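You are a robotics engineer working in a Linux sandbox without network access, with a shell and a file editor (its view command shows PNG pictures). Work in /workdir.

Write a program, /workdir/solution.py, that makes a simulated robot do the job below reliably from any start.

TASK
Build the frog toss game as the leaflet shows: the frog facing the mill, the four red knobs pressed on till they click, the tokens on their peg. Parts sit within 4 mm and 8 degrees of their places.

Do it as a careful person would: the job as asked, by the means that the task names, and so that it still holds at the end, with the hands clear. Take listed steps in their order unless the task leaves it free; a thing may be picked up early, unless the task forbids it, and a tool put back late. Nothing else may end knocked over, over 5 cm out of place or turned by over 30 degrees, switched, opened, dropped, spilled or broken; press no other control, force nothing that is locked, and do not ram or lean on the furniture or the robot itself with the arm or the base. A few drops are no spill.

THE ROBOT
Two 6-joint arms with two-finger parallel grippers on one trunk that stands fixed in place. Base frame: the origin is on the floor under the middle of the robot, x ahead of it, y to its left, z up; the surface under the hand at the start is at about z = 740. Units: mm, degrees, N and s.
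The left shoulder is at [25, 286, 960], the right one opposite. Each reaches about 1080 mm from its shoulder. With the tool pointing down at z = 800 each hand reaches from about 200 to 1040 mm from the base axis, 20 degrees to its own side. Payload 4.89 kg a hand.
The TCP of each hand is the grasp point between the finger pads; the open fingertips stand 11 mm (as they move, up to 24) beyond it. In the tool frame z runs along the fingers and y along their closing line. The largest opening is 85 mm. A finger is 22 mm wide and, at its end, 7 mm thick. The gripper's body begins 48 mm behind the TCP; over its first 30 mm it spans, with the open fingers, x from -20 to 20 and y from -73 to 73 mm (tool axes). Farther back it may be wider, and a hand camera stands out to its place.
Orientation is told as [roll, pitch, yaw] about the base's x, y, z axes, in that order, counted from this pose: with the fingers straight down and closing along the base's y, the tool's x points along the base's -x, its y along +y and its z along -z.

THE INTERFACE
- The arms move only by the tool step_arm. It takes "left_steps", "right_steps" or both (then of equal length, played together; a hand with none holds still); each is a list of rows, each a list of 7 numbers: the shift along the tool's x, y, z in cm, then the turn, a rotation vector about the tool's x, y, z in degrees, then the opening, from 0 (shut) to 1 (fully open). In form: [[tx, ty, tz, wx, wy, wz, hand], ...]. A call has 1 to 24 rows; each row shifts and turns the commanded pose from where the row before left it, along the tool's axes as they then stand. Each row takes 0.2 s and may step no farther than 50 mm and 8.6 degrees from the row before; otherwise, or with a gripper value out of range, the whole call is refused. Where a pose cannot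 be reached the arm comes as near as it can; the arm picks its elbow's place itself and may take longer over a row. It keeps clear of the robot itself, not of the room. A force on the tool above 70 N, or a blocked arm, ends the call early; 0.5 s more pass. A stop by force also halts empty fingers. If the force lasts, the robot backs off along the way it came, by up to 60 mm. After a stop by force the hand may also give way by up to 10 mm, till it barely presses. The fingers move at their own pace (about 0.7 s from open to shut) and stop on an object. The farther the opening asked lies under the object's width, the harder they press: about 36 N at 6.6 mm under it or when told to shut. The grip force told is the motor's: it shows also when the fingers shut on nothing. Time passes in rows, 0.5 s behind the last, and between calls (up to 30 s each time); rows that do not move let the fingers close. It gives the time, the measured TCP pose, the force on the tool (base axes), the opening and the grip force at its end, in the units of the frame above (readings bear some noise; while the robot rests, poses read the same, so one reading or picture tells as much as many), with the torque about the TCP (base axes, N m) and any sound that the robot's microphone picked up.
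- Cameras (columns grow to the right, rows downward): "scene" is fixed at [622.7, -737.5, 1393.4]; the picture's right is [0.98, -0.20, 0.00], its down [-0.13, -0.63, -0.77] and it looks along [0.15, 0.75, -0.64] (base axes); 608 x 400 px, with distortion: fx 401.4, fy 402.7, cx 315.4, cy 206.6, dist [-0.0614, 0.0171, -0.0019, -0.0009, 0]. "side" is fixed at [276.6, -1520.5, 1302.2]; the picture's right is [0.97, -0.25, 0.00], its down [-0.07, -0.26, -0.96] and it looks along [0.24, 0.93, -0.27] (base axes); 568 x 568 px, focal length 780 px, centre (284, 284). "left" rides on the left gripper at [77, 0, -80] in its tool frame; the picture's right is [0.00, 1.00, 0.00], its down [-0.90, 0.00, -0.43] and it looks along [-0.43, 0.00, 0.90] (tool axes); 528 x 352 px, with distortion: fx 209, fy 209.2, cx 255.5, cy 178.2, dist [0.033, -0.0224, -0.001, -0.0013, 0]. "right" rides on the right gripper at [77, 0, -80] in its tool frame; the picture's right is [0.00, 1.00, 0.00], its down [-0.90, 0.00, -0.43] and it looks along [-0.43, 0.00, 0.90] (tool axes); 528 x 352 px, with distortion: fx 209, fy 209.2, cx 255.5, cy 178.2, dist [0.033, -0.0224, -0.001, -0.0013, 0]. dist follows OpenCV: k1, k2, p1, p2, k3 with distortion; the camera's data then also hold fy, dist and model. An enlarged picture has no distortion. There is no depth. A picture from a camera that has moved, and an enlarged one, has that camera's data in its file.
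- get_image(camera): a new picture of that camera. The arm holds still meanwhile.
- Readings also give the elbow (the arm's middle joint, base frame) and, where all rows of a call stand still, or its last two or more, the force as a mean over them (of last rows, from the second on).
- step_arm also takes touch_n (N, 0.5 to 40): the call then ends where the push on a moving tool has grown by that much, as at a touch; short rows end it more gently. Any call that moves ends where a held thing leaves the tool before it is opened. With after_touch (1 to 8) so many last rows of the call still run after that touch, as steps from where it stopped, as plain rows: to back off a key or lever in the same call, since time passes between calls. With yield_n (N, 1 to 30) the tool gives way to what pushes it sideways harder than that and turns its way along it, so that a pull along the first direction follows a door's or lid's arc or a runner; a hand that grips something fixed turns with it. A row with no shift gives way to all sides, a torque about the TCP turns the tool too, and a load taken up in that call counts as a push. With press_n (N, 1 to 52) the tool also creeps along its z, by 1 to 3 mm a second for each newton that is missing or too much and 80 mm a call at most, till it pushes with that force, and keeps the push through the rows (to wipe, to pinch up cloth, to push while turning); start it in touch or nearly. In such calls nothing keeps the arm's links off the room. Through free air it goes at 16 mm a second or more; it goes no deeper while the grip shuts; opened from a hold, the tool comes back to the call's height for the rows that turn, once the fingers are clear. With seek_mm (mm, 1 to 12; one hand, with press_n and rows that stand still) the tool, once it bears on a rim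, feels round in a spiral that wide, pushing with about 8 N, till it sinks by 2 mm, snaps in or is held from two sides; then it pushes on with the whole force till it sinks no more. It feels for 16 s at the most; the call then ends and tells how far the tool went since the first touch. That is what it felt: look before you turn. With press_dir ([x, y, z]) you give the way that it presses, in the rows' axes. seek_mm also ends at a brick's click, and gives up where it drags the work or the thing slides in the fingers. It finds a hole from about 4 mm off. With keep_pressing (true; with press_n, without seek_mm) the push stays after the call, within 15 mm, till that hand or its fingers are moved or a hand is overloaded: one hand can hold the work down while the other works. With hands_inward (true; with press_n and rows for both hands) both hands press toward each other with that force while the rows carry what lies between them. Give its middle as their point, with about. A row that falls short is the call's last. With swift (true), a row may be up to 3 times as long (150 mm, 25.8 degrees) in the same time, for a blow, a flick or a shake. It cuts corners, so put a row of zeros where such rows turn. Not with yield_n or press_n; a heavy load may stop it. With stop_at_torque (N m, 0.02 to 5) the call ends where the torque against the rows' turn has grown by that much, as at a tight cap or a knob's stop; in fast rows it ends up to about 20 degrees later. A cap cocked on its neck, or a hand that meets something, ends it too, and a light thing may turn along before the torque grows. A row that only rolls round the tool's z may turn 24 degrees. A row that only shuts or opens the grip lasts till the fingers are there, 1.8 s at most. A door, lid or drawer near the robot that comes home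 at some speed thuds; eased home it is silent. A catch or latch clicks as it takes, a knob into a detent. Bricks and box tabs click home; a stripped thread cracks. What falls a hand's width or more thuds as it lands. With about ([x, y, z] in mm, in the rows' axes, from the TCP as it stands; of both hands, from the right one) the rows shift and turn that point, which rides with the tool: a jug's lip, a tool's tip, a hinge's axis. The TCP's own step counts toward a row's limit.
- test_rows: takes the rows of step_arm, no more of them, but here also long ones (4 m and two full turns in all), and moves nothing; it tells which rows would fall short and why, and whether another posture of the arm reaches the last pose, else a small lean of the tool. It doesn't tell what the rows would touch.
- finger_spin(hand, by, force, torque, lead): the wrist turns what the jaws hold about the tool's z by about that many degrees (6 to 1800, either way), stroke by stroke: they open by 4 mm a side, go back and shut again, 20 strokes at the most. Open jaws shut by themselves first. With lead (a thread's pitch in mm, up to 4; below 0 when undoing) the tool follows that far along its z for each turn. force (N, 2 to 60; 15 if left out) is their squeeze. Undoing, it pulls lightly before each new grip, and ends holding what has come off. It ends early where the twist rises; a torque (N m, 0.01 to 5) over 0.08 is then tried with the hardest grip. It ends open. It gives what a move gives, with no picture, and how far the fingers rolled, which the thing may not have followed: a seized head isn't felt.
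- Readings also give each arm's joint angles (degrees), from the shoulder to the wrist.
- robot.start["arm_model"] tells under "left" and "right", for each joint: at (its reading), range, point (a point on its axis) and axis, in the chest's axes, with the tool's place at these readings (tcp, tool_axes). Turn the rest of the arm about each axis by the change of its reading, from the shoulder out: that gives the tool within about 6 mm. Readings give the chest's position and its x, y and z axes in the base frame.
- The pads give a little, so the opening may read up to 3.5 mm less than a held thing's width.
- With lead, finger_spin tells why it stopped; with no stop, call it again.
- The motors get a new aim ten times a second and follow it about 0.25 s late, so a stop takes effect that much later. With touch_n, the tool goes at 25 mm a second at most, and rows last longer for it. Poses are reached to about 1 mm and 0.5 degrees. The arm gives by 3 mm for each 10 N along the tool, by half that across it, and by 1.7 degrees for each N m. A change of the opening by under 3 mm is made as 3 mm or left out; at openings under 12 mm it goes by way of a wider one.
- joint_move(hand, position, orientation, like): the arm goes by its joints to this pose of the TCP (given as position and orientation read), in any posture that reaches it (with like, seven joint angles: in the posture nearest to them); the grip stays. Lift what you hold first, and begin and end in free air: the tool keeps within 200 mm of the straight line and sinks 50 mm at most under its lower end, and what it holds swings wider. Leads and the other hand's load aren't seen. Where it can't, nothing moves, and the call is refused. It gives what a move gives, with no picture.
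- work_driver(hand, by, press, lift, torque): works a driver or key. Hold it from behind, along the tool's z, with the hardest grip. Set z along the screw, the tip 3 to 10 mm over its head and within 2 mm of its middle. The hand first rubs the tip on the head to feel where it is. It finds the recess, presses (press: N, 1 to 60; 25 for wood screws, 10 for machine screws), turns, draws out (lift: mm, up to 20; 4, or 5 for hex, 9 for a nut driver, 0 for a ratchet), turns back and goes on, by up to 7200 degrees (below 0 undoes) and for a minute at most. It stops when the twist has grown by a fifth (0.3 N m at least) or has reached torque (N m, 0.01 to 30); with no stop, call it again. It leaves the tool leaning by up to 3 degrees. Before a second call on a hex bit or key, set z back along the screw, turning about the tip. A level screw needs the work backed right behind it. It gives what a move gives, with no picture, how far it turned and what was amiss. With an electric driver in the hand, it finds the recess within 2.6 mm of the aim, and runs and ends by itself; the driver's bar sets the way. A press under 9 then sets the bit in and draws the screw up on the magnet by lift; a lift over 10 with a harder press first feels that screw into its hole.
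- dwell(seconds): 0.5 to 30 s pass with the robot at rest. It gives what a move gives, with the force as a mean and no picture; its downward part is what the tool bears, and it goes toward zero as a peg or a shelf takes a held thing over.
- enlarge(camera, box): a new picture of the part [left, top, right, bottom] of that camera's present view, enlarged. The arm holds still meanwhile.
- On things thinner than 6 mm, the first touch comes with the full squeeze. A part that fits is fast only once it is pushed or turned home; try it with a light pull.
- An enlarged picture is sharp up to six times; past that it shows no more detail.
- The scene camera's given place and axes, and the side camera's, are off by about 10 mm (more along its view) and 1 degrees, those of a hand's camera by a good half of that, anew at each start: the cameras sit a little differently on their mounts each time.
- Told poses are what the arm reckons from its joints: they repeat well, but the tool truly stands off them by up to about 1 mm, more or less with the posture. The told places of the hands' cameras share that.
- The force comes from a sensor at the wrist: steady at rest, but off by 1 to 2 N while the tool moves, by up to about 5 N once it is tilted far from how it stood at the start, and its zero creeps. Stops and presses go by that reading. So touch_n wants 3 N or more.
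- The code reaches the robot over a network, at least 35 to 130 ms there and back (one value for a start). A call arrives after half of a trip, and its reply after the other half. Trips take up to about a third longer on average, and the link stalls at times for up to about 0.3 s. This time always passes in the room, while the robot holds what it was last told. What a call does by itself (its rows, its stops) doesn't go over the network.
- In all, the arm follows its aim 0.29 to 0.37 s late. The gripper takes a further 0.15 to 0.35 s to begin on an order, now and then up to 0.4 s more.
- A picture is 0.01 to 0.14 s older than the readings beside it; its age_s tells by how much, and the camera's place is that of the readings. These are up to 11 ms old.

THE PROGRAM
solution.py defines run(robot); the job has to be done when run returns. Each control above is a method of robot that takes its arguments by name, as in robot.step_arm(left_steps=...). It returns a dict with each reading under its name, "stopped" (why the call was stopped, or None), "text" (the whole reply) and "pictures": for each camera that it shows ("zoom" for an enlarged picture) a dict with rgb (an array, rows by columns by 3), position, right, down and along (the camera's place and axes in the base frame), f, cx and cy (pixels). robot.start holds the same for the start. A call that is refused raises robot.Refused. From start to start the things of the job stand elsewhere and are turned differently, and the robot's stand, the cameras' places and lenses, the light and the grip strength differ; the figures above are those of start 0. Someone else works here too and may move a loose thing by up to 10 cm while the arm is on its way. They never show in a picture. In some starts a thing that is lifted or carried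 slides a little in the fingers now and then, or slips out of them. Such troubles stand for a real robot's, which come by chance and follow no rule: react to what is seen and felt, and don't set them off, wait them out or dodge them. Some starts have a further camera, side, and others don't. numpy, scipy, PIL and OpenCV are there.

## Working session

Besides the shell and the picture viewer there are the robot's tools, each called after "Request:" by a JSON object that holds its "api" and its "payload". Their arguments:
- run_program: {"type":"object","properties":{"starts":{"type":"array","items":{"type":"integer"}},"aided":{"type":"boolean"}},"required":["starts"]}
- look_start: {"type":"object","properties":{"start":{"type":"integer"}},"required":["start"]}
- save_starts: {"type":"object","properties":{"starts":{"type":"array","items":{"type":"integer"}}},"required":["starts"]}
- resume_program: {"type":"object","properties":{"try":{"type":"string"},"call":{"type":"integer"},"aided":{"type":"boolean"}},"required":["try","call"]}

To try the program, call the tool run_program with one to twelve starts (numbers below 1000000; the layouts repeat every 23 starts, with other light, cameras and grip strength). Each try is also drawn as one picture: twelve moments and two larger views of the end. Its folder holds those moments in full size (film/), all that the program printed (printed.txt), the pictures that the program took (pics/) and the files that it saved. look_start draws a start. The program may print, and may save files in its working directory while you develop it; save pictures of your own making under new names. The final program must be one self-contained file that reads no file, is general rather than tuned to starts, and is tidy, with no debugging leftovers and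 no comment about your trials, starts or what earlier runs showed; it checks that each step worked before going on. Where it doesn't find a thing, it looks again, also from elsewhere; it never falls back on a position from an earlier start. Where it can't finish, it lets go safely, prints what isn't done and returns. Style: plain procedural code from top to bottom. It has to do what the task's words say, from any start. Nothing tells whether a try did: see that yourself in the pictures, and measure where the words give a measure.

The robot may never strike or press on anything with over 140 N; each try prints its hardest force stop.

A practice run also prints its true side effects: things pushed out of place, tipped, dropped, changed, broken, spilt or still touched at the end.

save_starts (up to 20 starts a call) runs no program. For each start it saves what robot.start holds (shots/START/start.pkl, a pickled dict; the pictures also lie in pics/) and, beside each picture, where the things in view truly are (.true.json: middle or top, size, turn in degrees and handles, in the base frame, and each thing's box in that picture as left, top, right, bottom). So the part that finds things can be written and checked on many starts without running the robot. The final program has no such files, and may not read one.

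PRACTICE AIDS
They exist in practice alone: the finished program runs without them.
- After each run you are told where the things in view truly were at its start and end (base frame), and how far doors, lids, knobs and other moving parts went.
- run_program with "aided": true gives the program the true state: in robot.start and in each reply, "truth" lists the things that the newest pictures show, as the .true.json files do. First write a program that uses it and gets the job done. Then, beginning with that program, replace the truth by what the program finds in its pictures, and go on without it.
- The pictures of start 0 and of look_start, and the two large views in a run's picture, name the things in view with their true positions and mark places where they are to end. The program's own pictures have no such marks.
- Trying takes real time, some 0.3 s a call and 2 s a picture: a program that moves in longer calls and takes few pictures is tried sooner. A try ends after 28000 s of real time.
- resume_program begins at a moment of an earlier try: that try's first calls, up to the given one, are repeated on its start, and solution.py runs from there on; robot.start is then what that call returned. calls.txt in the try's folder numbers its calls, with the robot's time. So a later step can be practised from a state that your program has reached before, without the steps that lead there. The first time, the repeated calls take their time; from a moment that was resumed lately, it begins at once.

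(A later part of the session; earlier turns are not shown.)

```bash
cd /workdir; cat src/a_base.py src/b_parts.py
```

```text
"""Builds the frog toss game: finds each part with the hand cameras, turns it upright and sets it in."""
import functools
import itertools
from types import SimpleNamespace

import cv2
import numpy as np
from scipy import ndimage
from scipy.spatial import ConvexHull, cKDTree
from scipy.spatial.transform import Rotation

X, Y, Z = np.eye(3)
BOTH = (-1, 1)
HANDS = ("left", "right")
OTHER = {"left": "right", "right": "left"}
TABLE, TRAY = 740.0, 756.0

world = SimpleNamespace()


class Trouble(Exception):
    """A step did not work out."""


# ---------------------------------------------------------------- poses (4 x 4, mm and degrees)

def norm(v):
    return np.linalg.norm(v, axis=-1)


def unit(v):
    return np.asarray(v, float) / np.maximum(norm(v), 1e-12)[..., None]


def turn(vector):
    return Rotation.from_rotvec(np.array(vector, float), degrees=True).as_matrix()


def turn_of(R):
    return Rotation.from_matrix(R).as_rotvec(degrees=True)


def pose(place=(0, 0, 0), axes=np.eye(3)):
    place, axes = np.asarray(place, float), np.asarray(axes, float)
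    T = np.zeros(np.broadcast_shapes(place.shape[:-1], axes.shape[:-2]) + (4, 4))
    T[..., :3, :3], T[..., :3, 3], T[..., 3, 3] = axes, place, 1
    return T


def spun(degrees, axis=Z):
    return pose(axes=turn(np.multiply.outer(degrees, axis)))


def inv(T):
    return np.linalg.inv(T)


def carry(T, points):
    return np.asarray(points, float) @ np.swapaxes(T[..., :3, :3], -1, -2) + T[..., None, :3, 3]


def point(T, place):
    return T[..., :3, :3] @ np.asarray(place, float) + T[..., :3, 3]


def shifted(T, by):
    return pose(T[..., :3, 3] + by, T[..., :3, :3])


def turned_about(T, vector, centre):
    R = turn(vector)
    return pose(centre + R @ (T[:3, 3] - centre), R @ T[:3, :3])


def angle(a, b):
    return np.degrees(np.arccos(np.clip((unit(a) * unit(b)).sum(-1), -1, 1)))


def heading(v):
    return np.degrees(np.arctan2(v[1], v[0]))


def turn_onto(a, b):
    """The least turn, as a rotation vector, that brings direction a onto b."""
    return unit(np.cross(a, b) + 1e-9 * np.cross(a, (0.3, 0.5, 0.8))) * angle(a, b)[..., None]


def grid(*values):
    return np.array(list(itertools.product(*map(np.atleast_1d, values))), float)


# ---------------------------------------------------------------- shapes, made of convex solids

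def box(x, y, z):
    """Each argument is a range, or a width that lies evenly about zero."""
    return grid(*[s if np.ndim(s) else (-s / 2, s / 2) for s in (x, y, z)])


def circle(radius, z, at=(0, 0), sides=24):
    a = np.arange(sides) * 2 * np.pi / sides
    return np.c_[at[0] + radius * np.cos(a), at[1] + radius * np.sin(a), np.full(sides, float(z))]


def rectangle(width, depth, z, at=(0, 0)):
    return box(width, depth, (z,))[[0, 1, 3, 2]] + (*at, 0)


def lathe(profile, at=(0, 0), sides=24):
    return np.vstack([circle(radius, z, at, sides) for radius, z in profile])


def plate(outline, y):
    """An outline in the x-z plane, drawn out over a thickness in y."""
    return np.array([(x, side * y / 2, z) for x, z in outline for side in BOTH], float)


def egg(centre, radii, pitch=0.0):
    ball = lathe([(np.sin(a), np.cos(a)) for a in np.radians(np.arange(11.25, 180, 22.5))], sides=16)
    return (ball * radii * 1.013) @ turn(X * pitch).T + centre


def bounded(planes):
    return SimpleNamespace(planes=np.vstack(planes), starts=np.cumsum([0] + [len(p) for p in planes[:-1]]))


def shape(solids, holes=(), step=1.0):
    """Planes and edge samples of convex solids. A hole or a marking is (rim, outward normal of its face)."""
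    planes, rough, edges = [], [], []
    few = unit(np.delete(grid(*[(-1, 0, 1)] * 3), 13, 0))
    for corners in solids:
        hull = ConvexHull(corners)
        planes.append(hull.equations[np.unique(hull.equations.round(5) + 0.0, axis=0, return_index=True)[1]])
        rough.append(planes[-1] if len(planes[-1]) < 36 else np.c_[few, -(corners @ few.T).max(0)])
        normals = hull.equations[:, :3]
        for i, k in itertools.product(range(len(normals)), range(3)):
            j = hull.neighbors[i, k]
            if i < j and normals[i] @ normals[j] < 0.99999:
                sharp = normals[i] @ normals[j] < 0.82 and len(planes[-1]) < 90
                edges.append((*corners[np.delete(hull.simplices[i], k)], normals[i], normals[j], (sharp, 0, 0)))
    for rim, normal in holes:
        edges += [(a, b, normal, normal, (1, 1, 0)) for a, b in zip(rim, np.roll(rim, 1, 0))]
    a, b, n1, n2, flags = np.array(edges).transpose(1, 0, 2)
    count = np.maximum(1, np.round(norm(b - a) / step)).astype(int)
    i = np.repeat(np.arange(len(a)), count)
    at = a[i] + np.concatenate([(np.arange(n) + 0.5) / n for n in count])[:, None] * (b - a)[i]
    model = bounded(planes)
    bare = [distance_to(model, at + 0.15 * n - 0.15 * unit(m - (n * m).sum(1)[:, None] * n)) > 0.05
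            for n, m in ((n1[i], n2[i]), (n2[i], n1[i]))]
    keep = bare[0] & bare[1] | (flags[i, 1] > 0)
    model.at, i = at[keep], i[keep]
    model.along, model.n1, model.n2, model.sharp = ((b - a) / count[:, None])[i], n1[i], n2[i], flags[i, 0] > 0
    model.rough, model.solids, model.corners = bounded(rough), solids, np.vstack(solids)
    model.low, model.high = model.corners.min(0), model.corners.max(0)
    model.middle = (model.low + model.high) / 2
    model.radius = norm(model.corners - model.middle).max()
    model.dots = spread(np.vstack([model.corners, model.at]), 110)
    return model


def spread(points, count):
    """So many of the points, as far apart as may be."""
    chosen, gaps = [], norm(points - points.mean(0))
    for _ in range(count):
        chosen.append(points[gaps.argmax()])
        gaps = np.minimum(gaps if len(chosen) > 1 else np.inf, norm(points - chosen[-1]))
    return np.array(chosen)


def distance_to(model, points):
    """How far points lie outside a shape (negative inside); near corners it tells a little less."""
    parts = [np.maximum.reduceat(some @ model.planes[:, :3].T + model.planes[:, 3], model.starts, axis=1).min(1)
             for some in np.array_split(points, len(points) // 2000 + 1)]
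    return np.concatenate(parts)


def hidden_by(model, points, eye, grow):
    """Which points the shape, grown by so much, hides from the eye (all in the shape's frame)."""
    normals, offsets = model.planes[:, :3], model.planes[:, 3] - grow
    here, there = points @ normals.T + offsets, normals @ eye + offsets
    with np.errstate(divide="ignore", invalid="ignore"):
        t = here / (here - there)
    enter = np.maximum.reduceat(np.where(here > 0, np.where(there > 0, 2, t), 0), model.starts, axis=1)
    leave = np.minimum.reduceat(np.where((here <= 0) & (there > 0), t, 1), model.starts, axis=1)
    return (enter < leave).any(1)


# ---------------------------------------------------------------- the parts (origin at the bottom centre)

CORNERS = grid((-110, 110), (-90, 90))
RINGS = [(-70, 52), (70, 52), (-58, -66), (58, -66)]


def cabinet_shape():
    solids = [box(240, 200, (0, 8))]
    for s in BOTH:
        solids += [box(240, (s * 90, s * 100), (8, 50)), box((s * 110, s * 120), 180, (8, 50))]
        for u in BOTH:
            guide = plate([(u * 3.3, 8), (u * 9.3, 8), (u * 9.3, 43), (u * 5.3, 43), (u * 3.3, 40)], 7)
            solids += [guide + (0, s * 86.5, 0), guide[:, [1, 0, 2]] + (s * 106.5, 0, 0),
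                       box((s * 100, s * 110), (u * 80, u * 90), (8, 50)),
                       lathe([(4, 50), (4, 71), (3, 73)], (s * 110, u * 90))]
    return shape(solids, step=2)


def divider_shape(length, bridge):
    ends = [plate([(s * length / 2, 2), (s * (length / 2 - 2), 0), (s * 3.35, 0), (s * 3.35, 38), (s * length / 2, 38)], 6)
            for s in BOTH]
    return shape(ends + [box(6.7, 6, bridge)], step=1.5)


def deck_shape():
    solids = [box(240, 200, (0, 12)), box(48, (18, 62), (12, 30)),
              lathe([(11, 12), (11, 16)], (0, -75)), lathe([(4, 16), (4, 44), (3, 46)], (0, -75))]
    rims = [rectangle(50, 40, 12, (0, -24)), rectangle(12.6, 16.8, 30, (0, 40))]
    rims += [circle(4.4, 12, at) for at in CORNERS] + [circle(20.5, 12, at, 48) for at in RINGS]
    for s in BOTH:
        rims += [circle(3.8, 12, (s * 60, 88)), circle(3.3, 12, (s * 55, -6)), circle(3.3, 12, (s * 105, -6)),
                 rectangle(6.6, 10.6, 12, (s * 37, -24)), circle(17.5, 12, (s * 80, -6), 48)]
    return shape(solids, [(rim, Z) for rim in rims], step=1.5)


def knob_shape():
    dome = [(9, 12), (9.5, 15.5), (9.3, 17.8), (8.4, 20.5), (6.6, 22.8), (3.9, 24.4), (1, 25)]
    return shape([lathe([(9, 0), (9, 12)]), lathe(dome)], [(circle(4.4, 0), -Z)])


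def frog_shape():
    solids = [box(12, 16, (0, 12)), box(40, 38, (12, 15)), egg((0, 4.3, 28), (15.85, 18.5, 13.1), -27.6),
              egg((0, -8.7, 44.8), (15.25, 14.55, 5.1), -33.8), egg((0, -11.7, 33.5), (15.4, 13.75, 4.3), 9.8)]
    for s in BOTH:
        solids += [egg((s * 8, -6.7, 50.25), (3.9, 3.9, 3.9)), egg((s * 14.4, 8.1, 22.15), (6.05, 11.4, 8)),
                   egg((s * 13.8, -11.1, 22.5), (3.2, 3.2, 9.9), -27.7)]
    return shape(solids)


def board_shape():
    top = [(90 * np.cos(a), 61 + 30 * np.sin(a)) for a in np.radians(np.arange(0, 181, 15))]
    pins = [lathe([(3.5, 0), (3.5, 11)], (s * 60, 0)) for s in BOTH]
    return shape([plate([(-90, 11), (90, 11)] + top, 8)] + pins, step=1.5)


def post_shape():
    cheeks = [plate([(s * 3, 34), (s * 8, 34), (s * 8, 44), (s * 5, 44), (s * 3, 40)], 12)[:, [1, 0, 2]] for s in BOTH]
    return shape([box(6, 10, (0, 11)), box(12, 16, (11, 34))] + cheeks)


def mill_shape():
    rounds = [lathe([(2.5, -46), (2.5, 46)])] + [lathe([(5, s * 26.5), (5, s * 29.5)]) for s in BOTH]
    return shape([r[:, [2, 0, 1]] for r in rounds] + [carry(spun(s * 45, X), box(42, 36, 2.7)) for s in BOTH])


def arch(radii, degrees):
    return [(r * np.cos(a), 27 + r * np.sin(a)) for r in radii for a in np.radians(degrees)]


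def bridge_shape():
    solids = [plate(arch((21, 29), (a, a + 22.5)), 14) for a in np.arange(0, 180, 22.5)]
    for s in BOTH:
        solids += [box((s * 21, s * 29), 14, (11, 27)), lathe([(3, 0), (3, 11)], (s * 25, 0))]
    return shape(solids)


def token_shape():
    return shape([lathe([(16, 0), (16, 7)], sides=32)], [(circle(5.3, 7), Z), (circle(5.3, 0), -Z)])


def tray_shape():
    pegs = [lathe(profile, (x, -262), 12) for x in (-75, 0, 75) for profile in ([(9, 16), (9, 26)], [(4, 26), (4, 36)])]
    rims = [circle(3.3, 16, (x, -70)) for x in (-113, -63, 63, 113)] + [rectangle(12.6, 16.6, 16, (0, -70))]
    rims += [rectangle(6.6, 10.6, 16, (x, -140)) for x in (-110, -60)]
    return shape([box(270, (-290, 30), (0, 16))] + pegs, [(rim, Z) for rim in rims], step=2)


def rack_shape():
    blocks = [box((s * 52, s * 68), y, (8, 22)) for s in BOTH for y in ((-36, -25.5), 37, (25.5, 36))]
    return shape([box(140, 76, (0, 8))] + blocks, step=2)


def leaflet_shape():
    return shape([carry(spun(-30, X), box(420, (0, 2), (0, 297))) + Z * 4.7, box(416, (6, 170), (0, 3))], step=3)


SHAPES = {"cabinet": cabinet_shape(), "long divider": divider_shape(219, (0, 18.5)), "short divider": divider_shape(179, (19.5, 38)),
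          "deck": deck_shape(), "knob": knob_shape(), "frog": frog_shape(), "back board": board_shape(), "post": post_shape(),
          "mill": mill_shape(), "bridge": bridge_shape(), "token": token_shape(),
          "tray": tray_shape(), "rack": rack_shape(), "leaflet": leaflet_shape()}


HOLDS = {"tray": [("back board", (0, 0, 5))] + [("token", (x, -262, 26)) for x in (-75, 0, 75)],
         "full rack": [("long divider", (0, 22, 8)), ("short divider", (0, -22, 8))]}
SHAPES["full rack"] = shape(SHAPES["rack"].solids + [solid + place for kind, place in HOLDS["full rack"] for solid in SHAPES[kind].solids],
                            step=2)
COLOURS = {"deck": "cream", "back board": "green", "frog": "brass", "token": "brass", "mill": "red", "knob": "red",
           "bridge": "blue", "post": "black"}
DIVIDERS, SMALL = ("long divider", "short divider"), ("knob", "frog", "post", "mill", "bridge", "token")
COUNTS = {"cabinet": 1, "long divider": 1, "short divider": 1, "deck": 1, "back board": 1, "token": 3, "frog": 1, "mill": 1,
          "knob": 4, "bridge": 2, "post": 2}
HALF_TURN, ANY_TURN = spun(np.array([0, 180])), spun(np.arange(0, 360, 15))
SYMMETRIES = {"knob": ANY_TURN, "token": np.vstack([ANY_TURN, pose(Z * 7) @ spun(180, X) @ ANY_TURN]),
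              "mill": (HALF_TURN[:, None] @ spun(np.arange(0, 360, 90), X)).reshape(-1, 4, 4),
              "frog": HALF_TURN[:1], "back board": HALF_TURN[:1], "deck": HALF_TURN[:1],
              "post": HALF_TURN, "bridge": HALF_TURN, "long divider": HALF_TURN, "short divider": HALF_TURN}
SEATS = {"long divider": [pose((0, 0, 8))], "short divider": [pose((0, 0, 8)) @ spun(90)], "deck": pose((0, 0, 50)) @ HALF_TURN,
         "knob": [pose((x, y, 12)) for x, y in CORNERS], "frog": [pose((0, 40, 18))], "back board": [pose((0, 88, 1))],
         "post": [pose((x, -24, 1)) for x in (-37, 37)], "mill": [pose((0, -24, 37.5))],
         "bridge": [pose((x, -6, 1)) for x in (-80, 80)], "token": [pose((0, -75, z)) for z in (16, 23, 30)]}
NEEDS = {kind: ("cabinet", "deck") for kind in SEATS} | {
    "long divider": ("cabinet",), "short divider": ("cabinet", "long divider"), "deck": ("cabinet", *DIVIDERS),
    "mill": ("cabinet", "deck", "post")}


@functools.cache
def bulk(kind):
    """Points scattered in and around a part, and how far outside it each lies."""
    model = SHAPES[kind]
    points = np.random.default_rng(0).uniform(model.low - 6, model.high + 6, (40000, 3))
    return points, distance_to(model.rough, points)


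@functools.cache
def resting_poses(kind):
    """The ways in which a part can rest on a level surface at height zero, with its centre of mass over the origin."""
    points, depth = bulk(kind)
    centre, faces = points[depth < 0].mean(0), ConvexHull(SHAPES[kind].corners).equations
    heights = -(faces @ (*centre, 1))
    downs, poses = [], []
    for down, height in sorted(zip(faces[:, :3], heights), key=lambda face: face[1]):
        balanced = (faces @ (*(centre + height * down), 1)).max() < 0.01
        if balanced and all(angle(SYMMETRIES[kind][:, :3, :3] @ down, other).min() > 10 for other in downs):
            downs.append(down)
            poses.append(pose(Z * height, turn(turn_onto(down, -Z))) @ pose(-centre))
    return np.array(poses)


def tipping_angle(kind, T):
    """By how many degrees a part can be tilted from a resting pose before it topples."""
    points, depth = bulk(kind)
    corners = carry(T, SHAPES[kind].corners)
    margin = -ConvexHull(corners[corners[:, 2] < 0.25, :2], qhull_options="QJ").equations[:, 2].max()
    return np.degrees(np.arctan2(margin, point(T, points[depth < 0].mean(0))[2]))


@functools.cache
def steady_poses(kind):
    """The resting poses in which a part may be left. A bridge stands on its pins."""
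    return np.array([T for T in resting_poses(kind) if tipping_angle(kind, T) > 7 or kind == "bridge" and T[2, 2] > 0.99])


def new_thing(kind, T):
    return SimpleNamespace(name=object(), kind=kind, model=SHAPES[kind], T=T, merit=1.0, placed=False, finished=False, tries=0)


# ---------------------------------------------------------------- what is known of the things

def all_of(kind):
    return [thing for thing in world.things if thing.kind == kind]


def missing(kind):
    return COUNTS[kind] - len(all_of(kind))


def placed(kind):
    return [part for part in all_of(kind) if part.placed]


def loose(*kinds):
    return [part for part in world.things if part.kind in kinds and not part.placed]


def obstacles(*but):
    return [thing for thing in world.things if all(thing is not other for other in but)]


def done(kind):
    return sum(part.finished for part in placed(kind)) == COUNTS[kind]


def ready(kind):
    """Whether all that a kind of part goes onto is there."""
    return all(all_of(need) if need == "cabinet" else done(need) for need in NEEDS[kind])


def base_of(kind):
    return all_of("cabinet" if kind in (*DIVIDERS, "deck") else "deck")[0]


def apartness(kind, A, B):
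    """How far a part's surface in one pose stands off from that in another."""
    return np.sort(distance_to(SHAPES[kind].rough, carry(inv(A) @ B, SHAPES[kind].dots)))[-4]


def free_seats(kind):
    """The places that wait for parts of a kind. The deck turns its back to the right, where the back board waits, or to the far side."""
    cabinet = all_of("cabinet")[0].T
    deck = placed("deck")[0].T if placed("deck") else min(cabinet @ SEATS["deck"], key=lambda T: T[1, 1] - 0.3 * T[0, 1])
    if kind == "deck":
        return [deck]
    frame = cabinet if kind in DIVIDERS else deck
    return [frame @ seat for seat in SEATS[kind] if all(apartness(kind, part.seat, seat) > 3 for part in placed(kind))]


def seat_poses(kind):
    """All poses in which the next part of a kind would sit in a place of its own."""
    return np.vstack([seat @ SYMMETRIES[kind] for seat in free_seats(kind)[:1 if kind == "token" else None]])


def carry_along():
    """Keeps held parts with their hands, and set parts with the game."""
    for hand, part in world.held.items():
        if part:
            part.T = tool(hand) @ part.grip
    for deck in placed("deck"):
        all_of("cabinet")[0].T = deck.T @ inv(deck.seat)
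    for part in world.things:
        if part.placed:
            part.T = base_of(part.kind).T @ part.seat
```

```bash
cd /workdir; cat src/c_arm.py src/d_eye.py src/e_fit.py
```

```text
# ---------------------------------------------------------------- the arms

MIRROR = {"left": np.array([1.0, 1, 1]), "right": np.array([1.0, -1, 1])}
SHOULDER = np.array([60.0, 420.0, 960.0])
UPPER_ARM, FOREARM, SIDEWAYS, WRIST, HAND = 425.0, 392.1, 134.0, 100.0, 242.1
CAMERA = pose((77, 0, -80), np.array([(0, 1, 0), (-0.9026, 0, -0.4304), (-0.4304, 0, 0.9026)]).T)


def wrist_axes(swing, lean):
    """Directions out along the arm's plane, across it, and along the middle wrist joint."""
    out = np.stack([np.cos(swing), np.sin(swing), 0 * swing], -1)
    return out, np.cross(Z, out), out * np.cos(lean)[..., None] + Z * np.sin(lean)[..., None]


def posture(hand, T):
    """How the arm stands for tool poses: the angles that set the tool's axes, its joints, and what it has to spare."""
    z, x = T[..., :3, 2] * MIRROR[hand], T[..., :3, 0] * MIRROR[hand]
    w = T[..., :3, 3] * MIRROR[hand] - HAND * z - SHOULDER
    swing = np.arctan2(w[..., 1], w[..., 0]) + np.arcsin(SIDEWAYS / np.maximum(norm(w[..., :2]), SIDEWAYS))
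    lean = np.arctan2(z[..., 0] * np.cos(swing) + z[..., 1] * np.sin(swing), -z[..., 2])
    out, across, e = wrist_axes(swing, lean)
    side = np.arcsin(np.clip((z * across).sum(-1), -1, 1))
    roll = np.arctan2(-(x * np.cross(e, z)).sum(-1), -(x * e).sum(-1))
    end = w - WRIST * e + SIDEWAYS * across
    bend = np.arccos(np.clip((norm(end) ** 2 - UPPER_ARM ** 2 - FOREARM ** 2) / (2 * UPPER_ARM * FOREARM), -1, 1))
    rise = np.arctan2((end * out).sum(-1), end[..., 2]) - np.arctan2(FOREARM * np.sin(bend), UPPER_ARM + FOREARM * np.cos(bend))
    elbow = UPPER_ARM * (out * np.sin(rise)[..., None] + Z * np.cos(rise)[..., None])
    joints = np.stack([0 * w, elbow, end, w - WRIST * e, w], -2)
    limits = [814 - norm(end), norm(end) - 300, 172 - np.degrees(abs(roll)), 68 - np.degrees(abs(side)),
              85 - np.degrees(abs(lean)), 265 - np.degrees(rise + bend + lean)]
    return SimpleNamespace(angles=np.stack([swing, lean, side, roll], -1), joints=(joints + SHOULDER) * MIRROR[hand],
                           spare=np.min(limits, 0))


def tool_axes(hand, angles):
    swing, lean, side, roll = np.moveaxis(angles, -1, 0)
    out, across, e = wrist_axes(swing, lean)
    z = np.cross(across, e) * np.cos(side)[..., None] + across * np.sin(side)[..., None]
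    x = -e * np.cos(roll)[..., None] - np.cross(e, z) * np.sin(roll)[..., None]
    x, z = x * MIRROR[hand], z * MIRROR[hand]
    return np.stack([x, np.cross(z, x), z], -1)


def fingertip(gap):
    """How far the fingertips stand beyond the TCP."""
    return 24 - 57.15 + np.sqrt(57.15 ** 2 - (gap / 2 - 6.2) ** 2)


def gripper_balls(gap):
    """Balls (x, y, z, radius) that cover the gripper, in its own frame."""
    y, z = gap / 2, fingertip(gap)
    knuckle = np.array([np.interp(gap, (0, 38, 85), v) for v in ((56, 62, 63), (-66, -77, -90))])
    finger = [grid((-6.8, 0, 6.8), (y + 2, y + 5), z - 2, 2), grid((-9, -3, 3, 9), (y + 2, y + 5), z - 5, 2),
              grid((-7.5, 0, 7.5), y + 3.5, z - np.array([10, 16, 23, 30]), 3.6),
              grid((-7.5, 0, 7.5), y + 9.5, z - np.array([10.5, 18, 28, 38]), 4),
              grid((-11, 0, 11), y + 25, z - 49, 8), grid((-11, 0, 11), y + 10, z - 46, 8),
              grid((-10, 10), (y + 25 + knuckle[0]) / 2, (z - 49 + knuckle[1]) / 2, 10), grid((-10, 10), *knuckle, 11),
              grid((-11, 11), y / 2 + 12, z / 2 - 50, 9), grid((-10, 10), (0, 17), -58, 12), grid(0, 22, -80, 25)]
    body = [(0, 0, -120, 48), (-44, 0, -97, 19), (-44, 0, -116, 19), (81, 0, -100, 27), (52, 0, -114, 18)]
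    return np.vstack(finger + [f * (1, -1, 1, 1) for f in finger] + [body])


def arm_balls(hand, T, gap):
    """Centres and radii of balls that cover the arm and its gripper."""
    shoulder, elbow, end, wrist1, wrist2 = np.moveaxis(posture(hand, T).joints, -2, 0)
    inward = wrist1 - end
    links = [(shoulder + inward, elbow + inward, (0.4, 0.6, 0.8), 70), (elbow, elbow + inward, (0, 0.6, 1.15), 72),
             (elbow, end, (0.3, 0.5, 0.7, 0.85, 1.05), 66), (end, wrist1, (0.5, 1, 1.2), 62),
             (wrist1, wrist2, (0.5, 1, 1.15), 62), (wrist2, T[..., :3, 3], (-0.1, 0.17, 0.33), 56)]
    centres = np.stack([a + s * (b - a) for a, b, shares, _ in links for s in shares], -2)
    radii = [radius for *_, shares, radius in links for _ in shares]
    gripper = gripper_balls(gap)
    return np.concatenate([centres, carry(T, gripper[:, :3])], -2), np.r_[radii, gripper[:, 3]]


def tool(hand):
    axes = Rotation.from_euler("xyz", world.now[hand + "_orientation"], degrees=True).as_matrix()
    return pose(world.now[hand + "_position"], axes * (-1, 1, -1))


def finger_gap(hand):
    return world.now[hand + "_finger_gap"]


def robot_balls():
    return [np.concatenate(part) for part in zip(*[arm_balls(hand, tool(hand), finger_gap(hand)) for hand in HANDS])]


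def sweep(hand, A, B, fine=1):
    """Tool poses from A to B, a row apart: the TCP goes straight while the wrist's joints turn evenly."""
    a, b = posture(hand, A).angles, posture(hand, B).angles
    axes = tool_axes(hand, np.linspace(a, b, 21))
    turning = 20 * norm(turn_of(axes[1:] @ axes[:-1].transpose(0, 2, 1))).max()
    count = fine * int(max(norm(B[:3, 3] - A[:3, 3]) / 45, turning / 7.5) + 1)
    return pose(np.linspace(A[:3, 3], B[:3, 3], count + 1), tool_axes(hand, np.linspace(a, b, count + 1)))[1:]


def fell_short():
    return "out of reach" in world.now["text"]


def follow(hand, path, **options):
    """Moves the tool through poses and lets it come to rest. Tells why it was stopped, if it was."""
    steps = inv(np.array([world.aim[hand], *path[:-1]])) @ np.array(path)
    rows = np.vstack([np.c_[steps[:, :3, 3] / 10, turn_of(steps[:, :3, :3])], np.zeros((2, 6))])
    rows = np.c_[rows, np.full(len(rows), world.opening[hand] / 85)].tolist()
    for first in range(0, len(rows), 24):
        world.now = world.robot.step_arm(**{hand + "_steps": rows[first:first + 24]}, **options)
        if world.now["stopped"] or fell_short():
            break
    shift, twist = tool(hand)[:3, 3] - path[-1][:3, 3], turn_of(tool(hand)[:3, :3] @ path[-1][:3, :3].T)
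    arrived = not world.now["stopped"] and norm(shift) < 1.3 and norm(twist) < 0.7
    world.aim[hand] = pose(path[-1][:3, 3] + shift / 6, turn(twist / 6) @ path[-1][:3, :3]) if arrived else tool(hand)
    return world.now["stopped"]


def set_fingers(hand, gap):
    world.opening[hand] = float(np.clip(gap, 0, 85))
    follow(hand, [world.aim[hand]])


# ---------------------------------------------------------------- pictures

LENS = SimpleNamespace(f=209.0, centre=np.array([255.5, 178.2]), size=np.array([528, 352]))


def enlarge(hand, middle, zoom):
    """An enlarged picture about a pixel of the hand camera's view."""
    size = np.ceil(LENS.size / zoom)
    corner = np.clip(middle - size / 2, 0, LENS.size - size).round()
    told = world.robot.enlarge(camera=hand, box=[int(v) for v in (*corner, *(corner + size))])["pictures"]["zoom"]
    axes = Rotation.from_matrix(np.c_[told["right"], told["down"], told["along"]] @ CAMERA[:3, :3].T).as_matrix()
    T = pose(world.now[hand + "_position"], axes)
    return SimpleNamespace(rgb=cv2.GaussianBlur(told["rgb"], (0, 0), 0.7), f=told["f"], hand=hand, tool=T, masks={},
                           centre=np.array([told["cx"], told["cy"]]) - 0.5, eye=T @ world.mount[hand], balls=robot_balls())


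def project(picture, points):
    seen = (points - picture.eye[:3, 3]) @ picture.eye[:3, :3]
    return seen[..., :2] / np.maximum(seen[..., 2:], 1) * picture.f + picture.centre


def station(target, azimuth, tilt, distance, roll=0.0):
    """The tool pose that has a target in the clear part of the camera's view, seen along an azimuth."""
    view = turn(Z * azimuth) @ turn(Y * -tilt)
    axes = view @ turn(Z * roll) @ turn(Y * 10) * (-1, 1, -1)
    return pose(target + view @ Z * distance - axes @ CAMERA[:3, 3], axes)


def sample(image, pixels, border=cv2.BORDER_CONSTANT):
    """Values of an image at pixel places of any shape."""
    flat = np.asarray(pixels, np.float32).reshape(-1, 2)
    padded = np.pad(flat, ((0, -len(flat) % 256 + 256), (0, 0))).reshape(-1, 256, 2)
    values = cv2.remap(image, padded, None, cv2.INTER_LINEAR, borderMode=border)
    return values.reshape(-1, *image.shape[2:])[:len(flat)].reshape(*pixels.shape[:-1], *image.shape[2:])


def stations_of(pictures):
    """The pictures, grouped by the place that they were taken from."""
    groups = {}
    for picture in pictures:
        groups.setdefault((picture.hand, *picture.tool[:3, 3]), []).append(picture)
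    return list(groups.values())


# ---------------------------------------------------------------- how a camera sits on its hand

def grain_features(pictures):
    """Features of the wood's grain from one station: places on the table, descriptors, and rays in the camera."""
    step, low, size = 0.8, np.array([450.0, pictures[0].tool[1, 3] - 560]), (900, 1400)
    top, wood = np.full(size[::-1], 128, np.uint8), np.zeros(size[::-1], np.uint8)
    for picture in pictures:
        rgb = picture.rgb.astype(np.float32) + 4
        grey = np.log(rgb.sum(2))
        grey = np.clip(128 + 500 * (grey - cv2.GaussianBlur(grey, (0, 0), 9)), 0, 255).astype(np.uint8)
        plane = np.c_[X * step, Y * step, (*low, TABLE) - picture.eye[:3, 3]]
        warp = np.c_[X * picture.f, Y * picture.f, (*picture.centre, 1)] @ picture.eye[:3, :3].T @ plane
        for source, target in ((grey, top), (np.uint8(rgb[..., 0] > 1.3 * rgb[..., 2]), wood)):
            cv2.warpPerspective(source, warp, size, target, cv2.WARP_INVERSE_MAP | cv2.INTER_LINEAR, cv2.BORDER_TRANSPARENT)
    sift = cv2.SIFT_create(4000, contrastThreshold=0.012, enable_precise_upscale=True)
    upright = {key.pt: cv2.KeyPoint(*key.pt, key.size, 0, 0, key.octave) for key in sift.detect(top, cv2.erode(wood, np.ones((9, 9))))}
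    keys, descriptors = sift.compute(top, list(upright.values()))
    places = low + step * np.array([key.pt for key in keys])
    return places, descriptors, unit(carry(inv(pictures[0].eye), np.c_[places, np.full(len(places), TABLE)]))


def matching_rays(a, b):
    """Pairs of rays to the same features from two stations. A match counts if those around it agree."""
    near = np.zeros((len(a[0]), len(b[0])), np.uint8)
    close = cKDTree(a[0]).sparse_distance_matrix(cKDTree(b[0]), 35, output_type="ndarray")
    near[close["i"], close["j"]] = 1
    pairs = np.array([(p[0].queryIdx, p[0].trainIdx) for p in cv2.BFMatcher().knnMatch(a[1], b[1], 2, near)
                      if len(p) == 2 and p[0].distance < min(0.85 * p[1].distance, 280)], int).reshape(-1, 2)
    motion = np.c_[a[0][pairs[:, 0]] / 50, b[0][pairs[:, 1]] - a[0][pairs[:, 0]]]
    pairs = pairs[cKDTree(motion).query_ball_point(motion, 1.2, return_length=True) > 3]
    pairs = pairs[::len(pairs) // 80 + 1]
    return np.c_[a[2][pairs[:, 0]], b[2][pairs[:, 1]]]


def calibrate(pictures):
    """Corrects the cameras' mounts so that rays to matching features meet, and do so on the table, deck or tray."""
    stations = stations_of(pictures)
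    features = [grain_features(group) for group in stations]
    matches = np.array([(i, j, *rays) for (i, a), (j, b) in itertools.combinations(enumerate(features), 2)
                        for rays in matching_rays(a, b)]).reshape(-1, 8)
    ends = matches[:, :2].astype(int).T
    tools = np.array([group[0].tool for group in stations])
    hands = np.array([HANDS.index(group[0].hand) for group in stations])
    if np.bincount(hands[ends.ravel()], minlength=2).min() < 100:
        raise Trouble("too little grain is in view to check the cameras")
    levels = np.array([TABLE, TABLE + 12, TRAY])

    def cameras(x):
        moves = pose(x.reshape(-1, 6)[:, :3], turn(x.reshape(-1, 6)[:, 3:]))
        mounts, arms, own = CAMERA @ moves[:2], moves[2:4], moves[4:]
        return mounts, shifted(tools @ own @ mounts[hands], arms[hands, :3, 3])

    def misses(x):
        eyes = cameras(x)[1]
        a, b = (np.einsum("nij,nj->ni", eyes[k, :3, :3], ray) for k, ray in zip(ends, (matches[:, 2:5], matches[:, 5:])))
        start, across = eyes[ends[0], :3, 3], np.cross(a, b)
        base = eyes[ends[1], :3, 3] - start
        height = start[:, 2] + a[:, 2] * (np.cross(base, b) * across).sum(1) / norm(across) ** 2
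        level = levels[abs(height[:, None] - levels).argmin(1)]
        return np.array([(base * unit(across)).sum(1), (height - level) * norm(across) / 2])

    spreads = np.repeat([(8, 0.6)] * 2 + [(0.5, 1)] * 2 + [(0.35, 0.035)] * len(stations), 3)
    x = np.zeros(len(spreads))
    for scale in (16, 8, 4, 2, 1, 0.7, 0.5, 0.4, 0.4):
        now = misses(x)
        weights = (np.cumprod(1 / (1 + (now / scale) ** 2), 0) * [[1], [scale < 1]]).ravel() / 0.6
        slopes = np.array([(misses(x + 1e-5 * e) - now).ravel() / 1e-5 for e in np.eye(len(x))]).T.clip(-50, 50) * weights[:, None]
        x -= np.linalg.solve(slopes.T @ slopes + np.diag(spreads ** -2), slopes.T @ (now.ravel() * weights) + x / spreads ** 2)
    mounts, eyes = cameras(x)
    world.mount = dict(zip(HANDS, mounts))
    for group, eye in zip(stations, eyes):
        for picture in group:
            picture.eye = eye


# ---------------------------------------------------------------- fitting shapes to the edges in pictures

LOOSE, RESTING = (np.eye(3), (4, 4, 2, 4, 4, 12)), (np.eye(3), (2, 2, 0.5, 1, 1, 4))
SEATED, STANDING = (np.eye(3), (1, 1, 0.4, 0.5, 0.5, 1)), (np.eye(3), (8, 8, 0.01, 0.005, 0.005, 5))


def in_frame(picture, points, border=4):
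    pixels = project(picture, points)
    return ((pixels > border) & (pixels < np.array(picture.rgb.shape[1::-1]) - border)).all(-1)


def passing(eye, points, centres):
    """How near the sight lines to points pass each of the centres."""
    ahead = unit(points - eye) @ (centres - eye).T
    along = np.clip(ahead, 0, norm(points - eye)[:, None])
    return np.sqrt(abs(norm(centres - eye) ** 2 - 2 * along * ahead + along ** 2))


def middle_of(thing):
    return point(thing.T, thing.model.middle)


def dots_of(thing):
    return carry(thing.T, thing.model.dots)


def unhidden(eye, points, things, balls):
    """Which points neither the things nor the robot's balls hide from the eye."""
    centres, radii = balls
    apart = norm(centres - eye) > radii
    free = (passing(eye, points, centres[apart]) > radii[apart]).all(1)
    near = passing(eye, points, np.reshape([middle_of(thing) for thing in things], (-1, 3)))
    for thing, gaps in zip(things, near.T):
        some = free & (gaps < thing.model.radius)
        if some.any():
            back = inv(thing.T)
            free[some] = ~hidden_by(thing.model.rough, carry(back, points[some]), point(back, eye), -0.3)
    return free


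def outline(thing, picture):
    """The points of a thing's edges that show in a picture, and the stretch of edge that each stands for."""
    model, eye = thing.model, picture.eye[:3, 3]
    own_eye = point(inv(thing.T), eye)
    front = [((own_eye - model.at) * normals).sum(1) > 0 for normals in (model.n1, model.n2)]
    i = np.flatnonzero((front[0] != front[1]) | model.sharp & front[0])
    i = i[in_frame(picture, carry(thing.T, model.at[i]))]
    stride = len(i) // 330 + 1
    i = i[::stride]
    i = i[~hidden_by(model, model.at[i], own_eye, -0.05)]
    i = i[unhidden(eye, carry(thing.T, model.at[i]), [other for other in world.things if other is not thing], picture.balls)]
    return carry(thing.T, model.at[i]), stride * model.along[i] @ thing.T[:3, :3].T


def nearest_edges(picture, pixels, normals, reach):
    """How far along their normals the likeliest edges lie from pixels, and how clear they are (0 to 1)."""
    steps = np.arange(-reach - 2, reach + 3)
    lines = pixels[:, None] + steps[:, None] * normals[:, None]
    sideways = 1.4 * normals[:, None, ::-1] * (1, -1)
    rgb = sample(picture.rgb, np.array([lines - sideways, lines, lines + sideways]), cv2.BORDER_REPLICATE).mean(0, dtype=np.float32)
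    tones = rgb @ np.float32([(1 / 3, 1.5, 0), (1 / 3, -1.5, -1.5), (1 / 3, 0, 1.5)])
    slope = norm(tones[:, 2:] - tones[:, :-2])
    level = (tones[:, 4:, 0] + tones[:, :-4, 0]) / 2 + 25
    before, here, after = slope[:, :-2] / level, slope[:, 1:-1] / level, slope[:, 2:] / level
    merit = np.sqrt(here) * (here >= before) * (here > after) * np.exp(-1.4 * (steps[2:-2] / reach) ** 2)
    best = np.arange(len(pixels)), merit.argmax(1)
    offsets = steps[2:-2][best[1]] + (before - after)[best] / np.minimum(2 * (before - 2 * here + after)[best], -1e-6)
    return offsets.clip(-reach - 1, reach + 1), np.minimum(here[best] / 0.15, 1) * (merit[best] > 0)


def crowding(picture, points, stretches):
    """How many pixels beside each edge point the next edge of the same thing runs."""
    pixels = project(picture, points).astype(np.float32)
    tangents = 10 * (project(picture, points + stretches / 10) - pixels).astype(np.float32)
    along, across = unit(tangents), unit(tangents)[:, ::-1] * (1, -1)
    ahead, aside = (abs(v @ pixels.T - (v * pixels).sum(1)[:, None]) for v in (along, across))
    beside = (ahead < 0.7 * norm(tangents)[:, None]) & (aside > 0.4) & (abs(along @ along.T) > 0.9)
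    return np.where(beside, aside, np.inf).min(1, initial=np.inf)


def edge_terms(picture, points, stretches, crowded, reach):
    """For edge points: pixels to the edge found, its clearness, its variance, its length in mm, and pixels per mm of motion."""
    pixels, axes = project(picture, points), picture.eye[:3, :3]
    tangents = 10 * (project(picture, points + stretches / 10) - pixels)
    normals = unit(tangents)[:, ::-1] * (1, -1)
    scale = picture.f / ((points - picture.eye[:3, 3]) @ axes[:, 2])
    slopes = scale[:, None] * np.c_[normals, -(normals * (pixels - picture.centre)).sum(1) / picture.f] @ axes.T
    reach = int(np.clip(reach * scale.mean(), 3, 45))
    variances = 0.25 + (0.12 * scale) ** 2 + np.where(crowded < 1.3 * reach + 1, crowded, 0) ** 2 / 2
    return np.c_[*nearest_edges(picture, pixels, normals, reach), variances, norm(tangents) / scale, slopes]


def fit(things, spreads, pictures, reach=4.0):
    """Moves things so that their edges fall on those in the pictures. Tells what share of each one's edges is found.

    A spread says how far a thing may be off: (axes, mm along them and degrees about them). Each station may be a little off too.
    """
    stations = stations_of(pictures)
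    size = 6 * (len(things) + len(stations))
    prior = np.diag(np.tile(np.repeat((0.6, 0.08), 3) ** -2, size // 6))
    for k, (axes, sigmas) in enumerate(spreads):
        both = np.kron(np.eye(2), axes)
        prior[6 * k:6 * k + 6, 6 * k:6 * k + 6] = both / np.square(sigmas) @ both.T
    x, starts, centres = np.zeros(size), [thing.T for thing in things], [middle_of(thing) for thing in things]
    seen, found = {}, np.zeros(len(things))
    for stage, span in enumerate(np.geomspace(reach, 0.6, 5)):
        tables = [np.zeros((0, 6 + size))]
        for (k, thing), (s, group) in itertools.product(enumerate(things), enumerate(stations, len(things))):
            eye = group[0].eye
            moved = shifted(turned_about(eye, x[6 * s + 3:6 * s + 6], eye[:3, 3]), x[6 * s:6 * s + 3])
            terms = [np.zeros((0, 10))]
            for picture in group:
                if stage % 2 == 0:
                    edges = outline(thing, picture)
                    seen[k, id(picture)] = inv(thing.T), *edges, crowding(picture, *edges)
                back, points, stretches, crowded = seen[k, id(picture)]
                if len(points) > 4:
                    points, view = carry(thing.T @ back, points), SimpleNamespace(**{**vars(picture), "eye": moved})
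                    terms.append(np.c_[edge_terms(view, points, stretches, crowded, span), points])
            terms, slopes, points = np.split(np.vstack(terms), (4, 7), 1)
            rows = np.zeros((len(points), size))
            rows[:, 6 * k:6 * k + 6] = np.c_[slopes, np.radians(np.cross(points - centres[k], slopes))]
            rows[:, 6 * s:6 * s + 6] = -np.c_[slopes, np.radians(np.cross(points - eye[:3, 3], slopes))]
            terms[:, 3] /= max(2.5, terms[:, 3].sum() / 100)
            tables.append(np.c_[np.full(len(points), k), terms, norm(slopes), rows])
        table = np.vstack(tables)
        (owner, offsets, clearness, variances, weights, scale), rows = table[:, :6].T, table[:, 6:]
        step = np.zeros(size)
        for share in (0.6, 0.4, 0.3, 0.25):
            agree = 1 / (1 + ((offsets - rows @ step) / np.maximum(share * span * scale, 0.8)) ** 2) ** 2
            weighted = rows.T * (weights * clearness * agree / variances)
            step = np.linalg.solve(weighted @ rows + prior, weighted @ offsets - prior @ x)
        x += step
        for thing, start, centre, move in zip(things, starts, centres, x.reshape(-1, 6)):
            thing.T = shifted(turned_about(start, move[3:], centre), move[:3])
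        hits = np.minimum(2 * clearness, 1) * (abs(offsets - rows @ step) < np.maximum(0.3 * scale, 0.8))
        found = np.array([(weights * hits)[owner == k].sum() / (weights[owner == k].sum() + 3) for k in range(len(things))])
    return found


def best_fit(things, spreads, pictures, starts, reaches, enough):
    """Fits things with the first of them set off from one pose after another, till enough of its edges are found."""
    others, results = [thing.T for thing in things[1:]], []
    for start in starts:
        for thing, T in zip(things, [start, *others]):
            thing.T = T
        for reach in reaches:
            found = fit(things, spreads, pictures, reach)
        results.append((found[0] - 0.03 * bool(results), found, [thing.T for thing in things]))
        if results[-1][0] > enough:
            break
    _, found, poses = max(results, key=lambda result: result[0])
    for thing, T in zip(things, poses):
        thing.T = T
    return found
```

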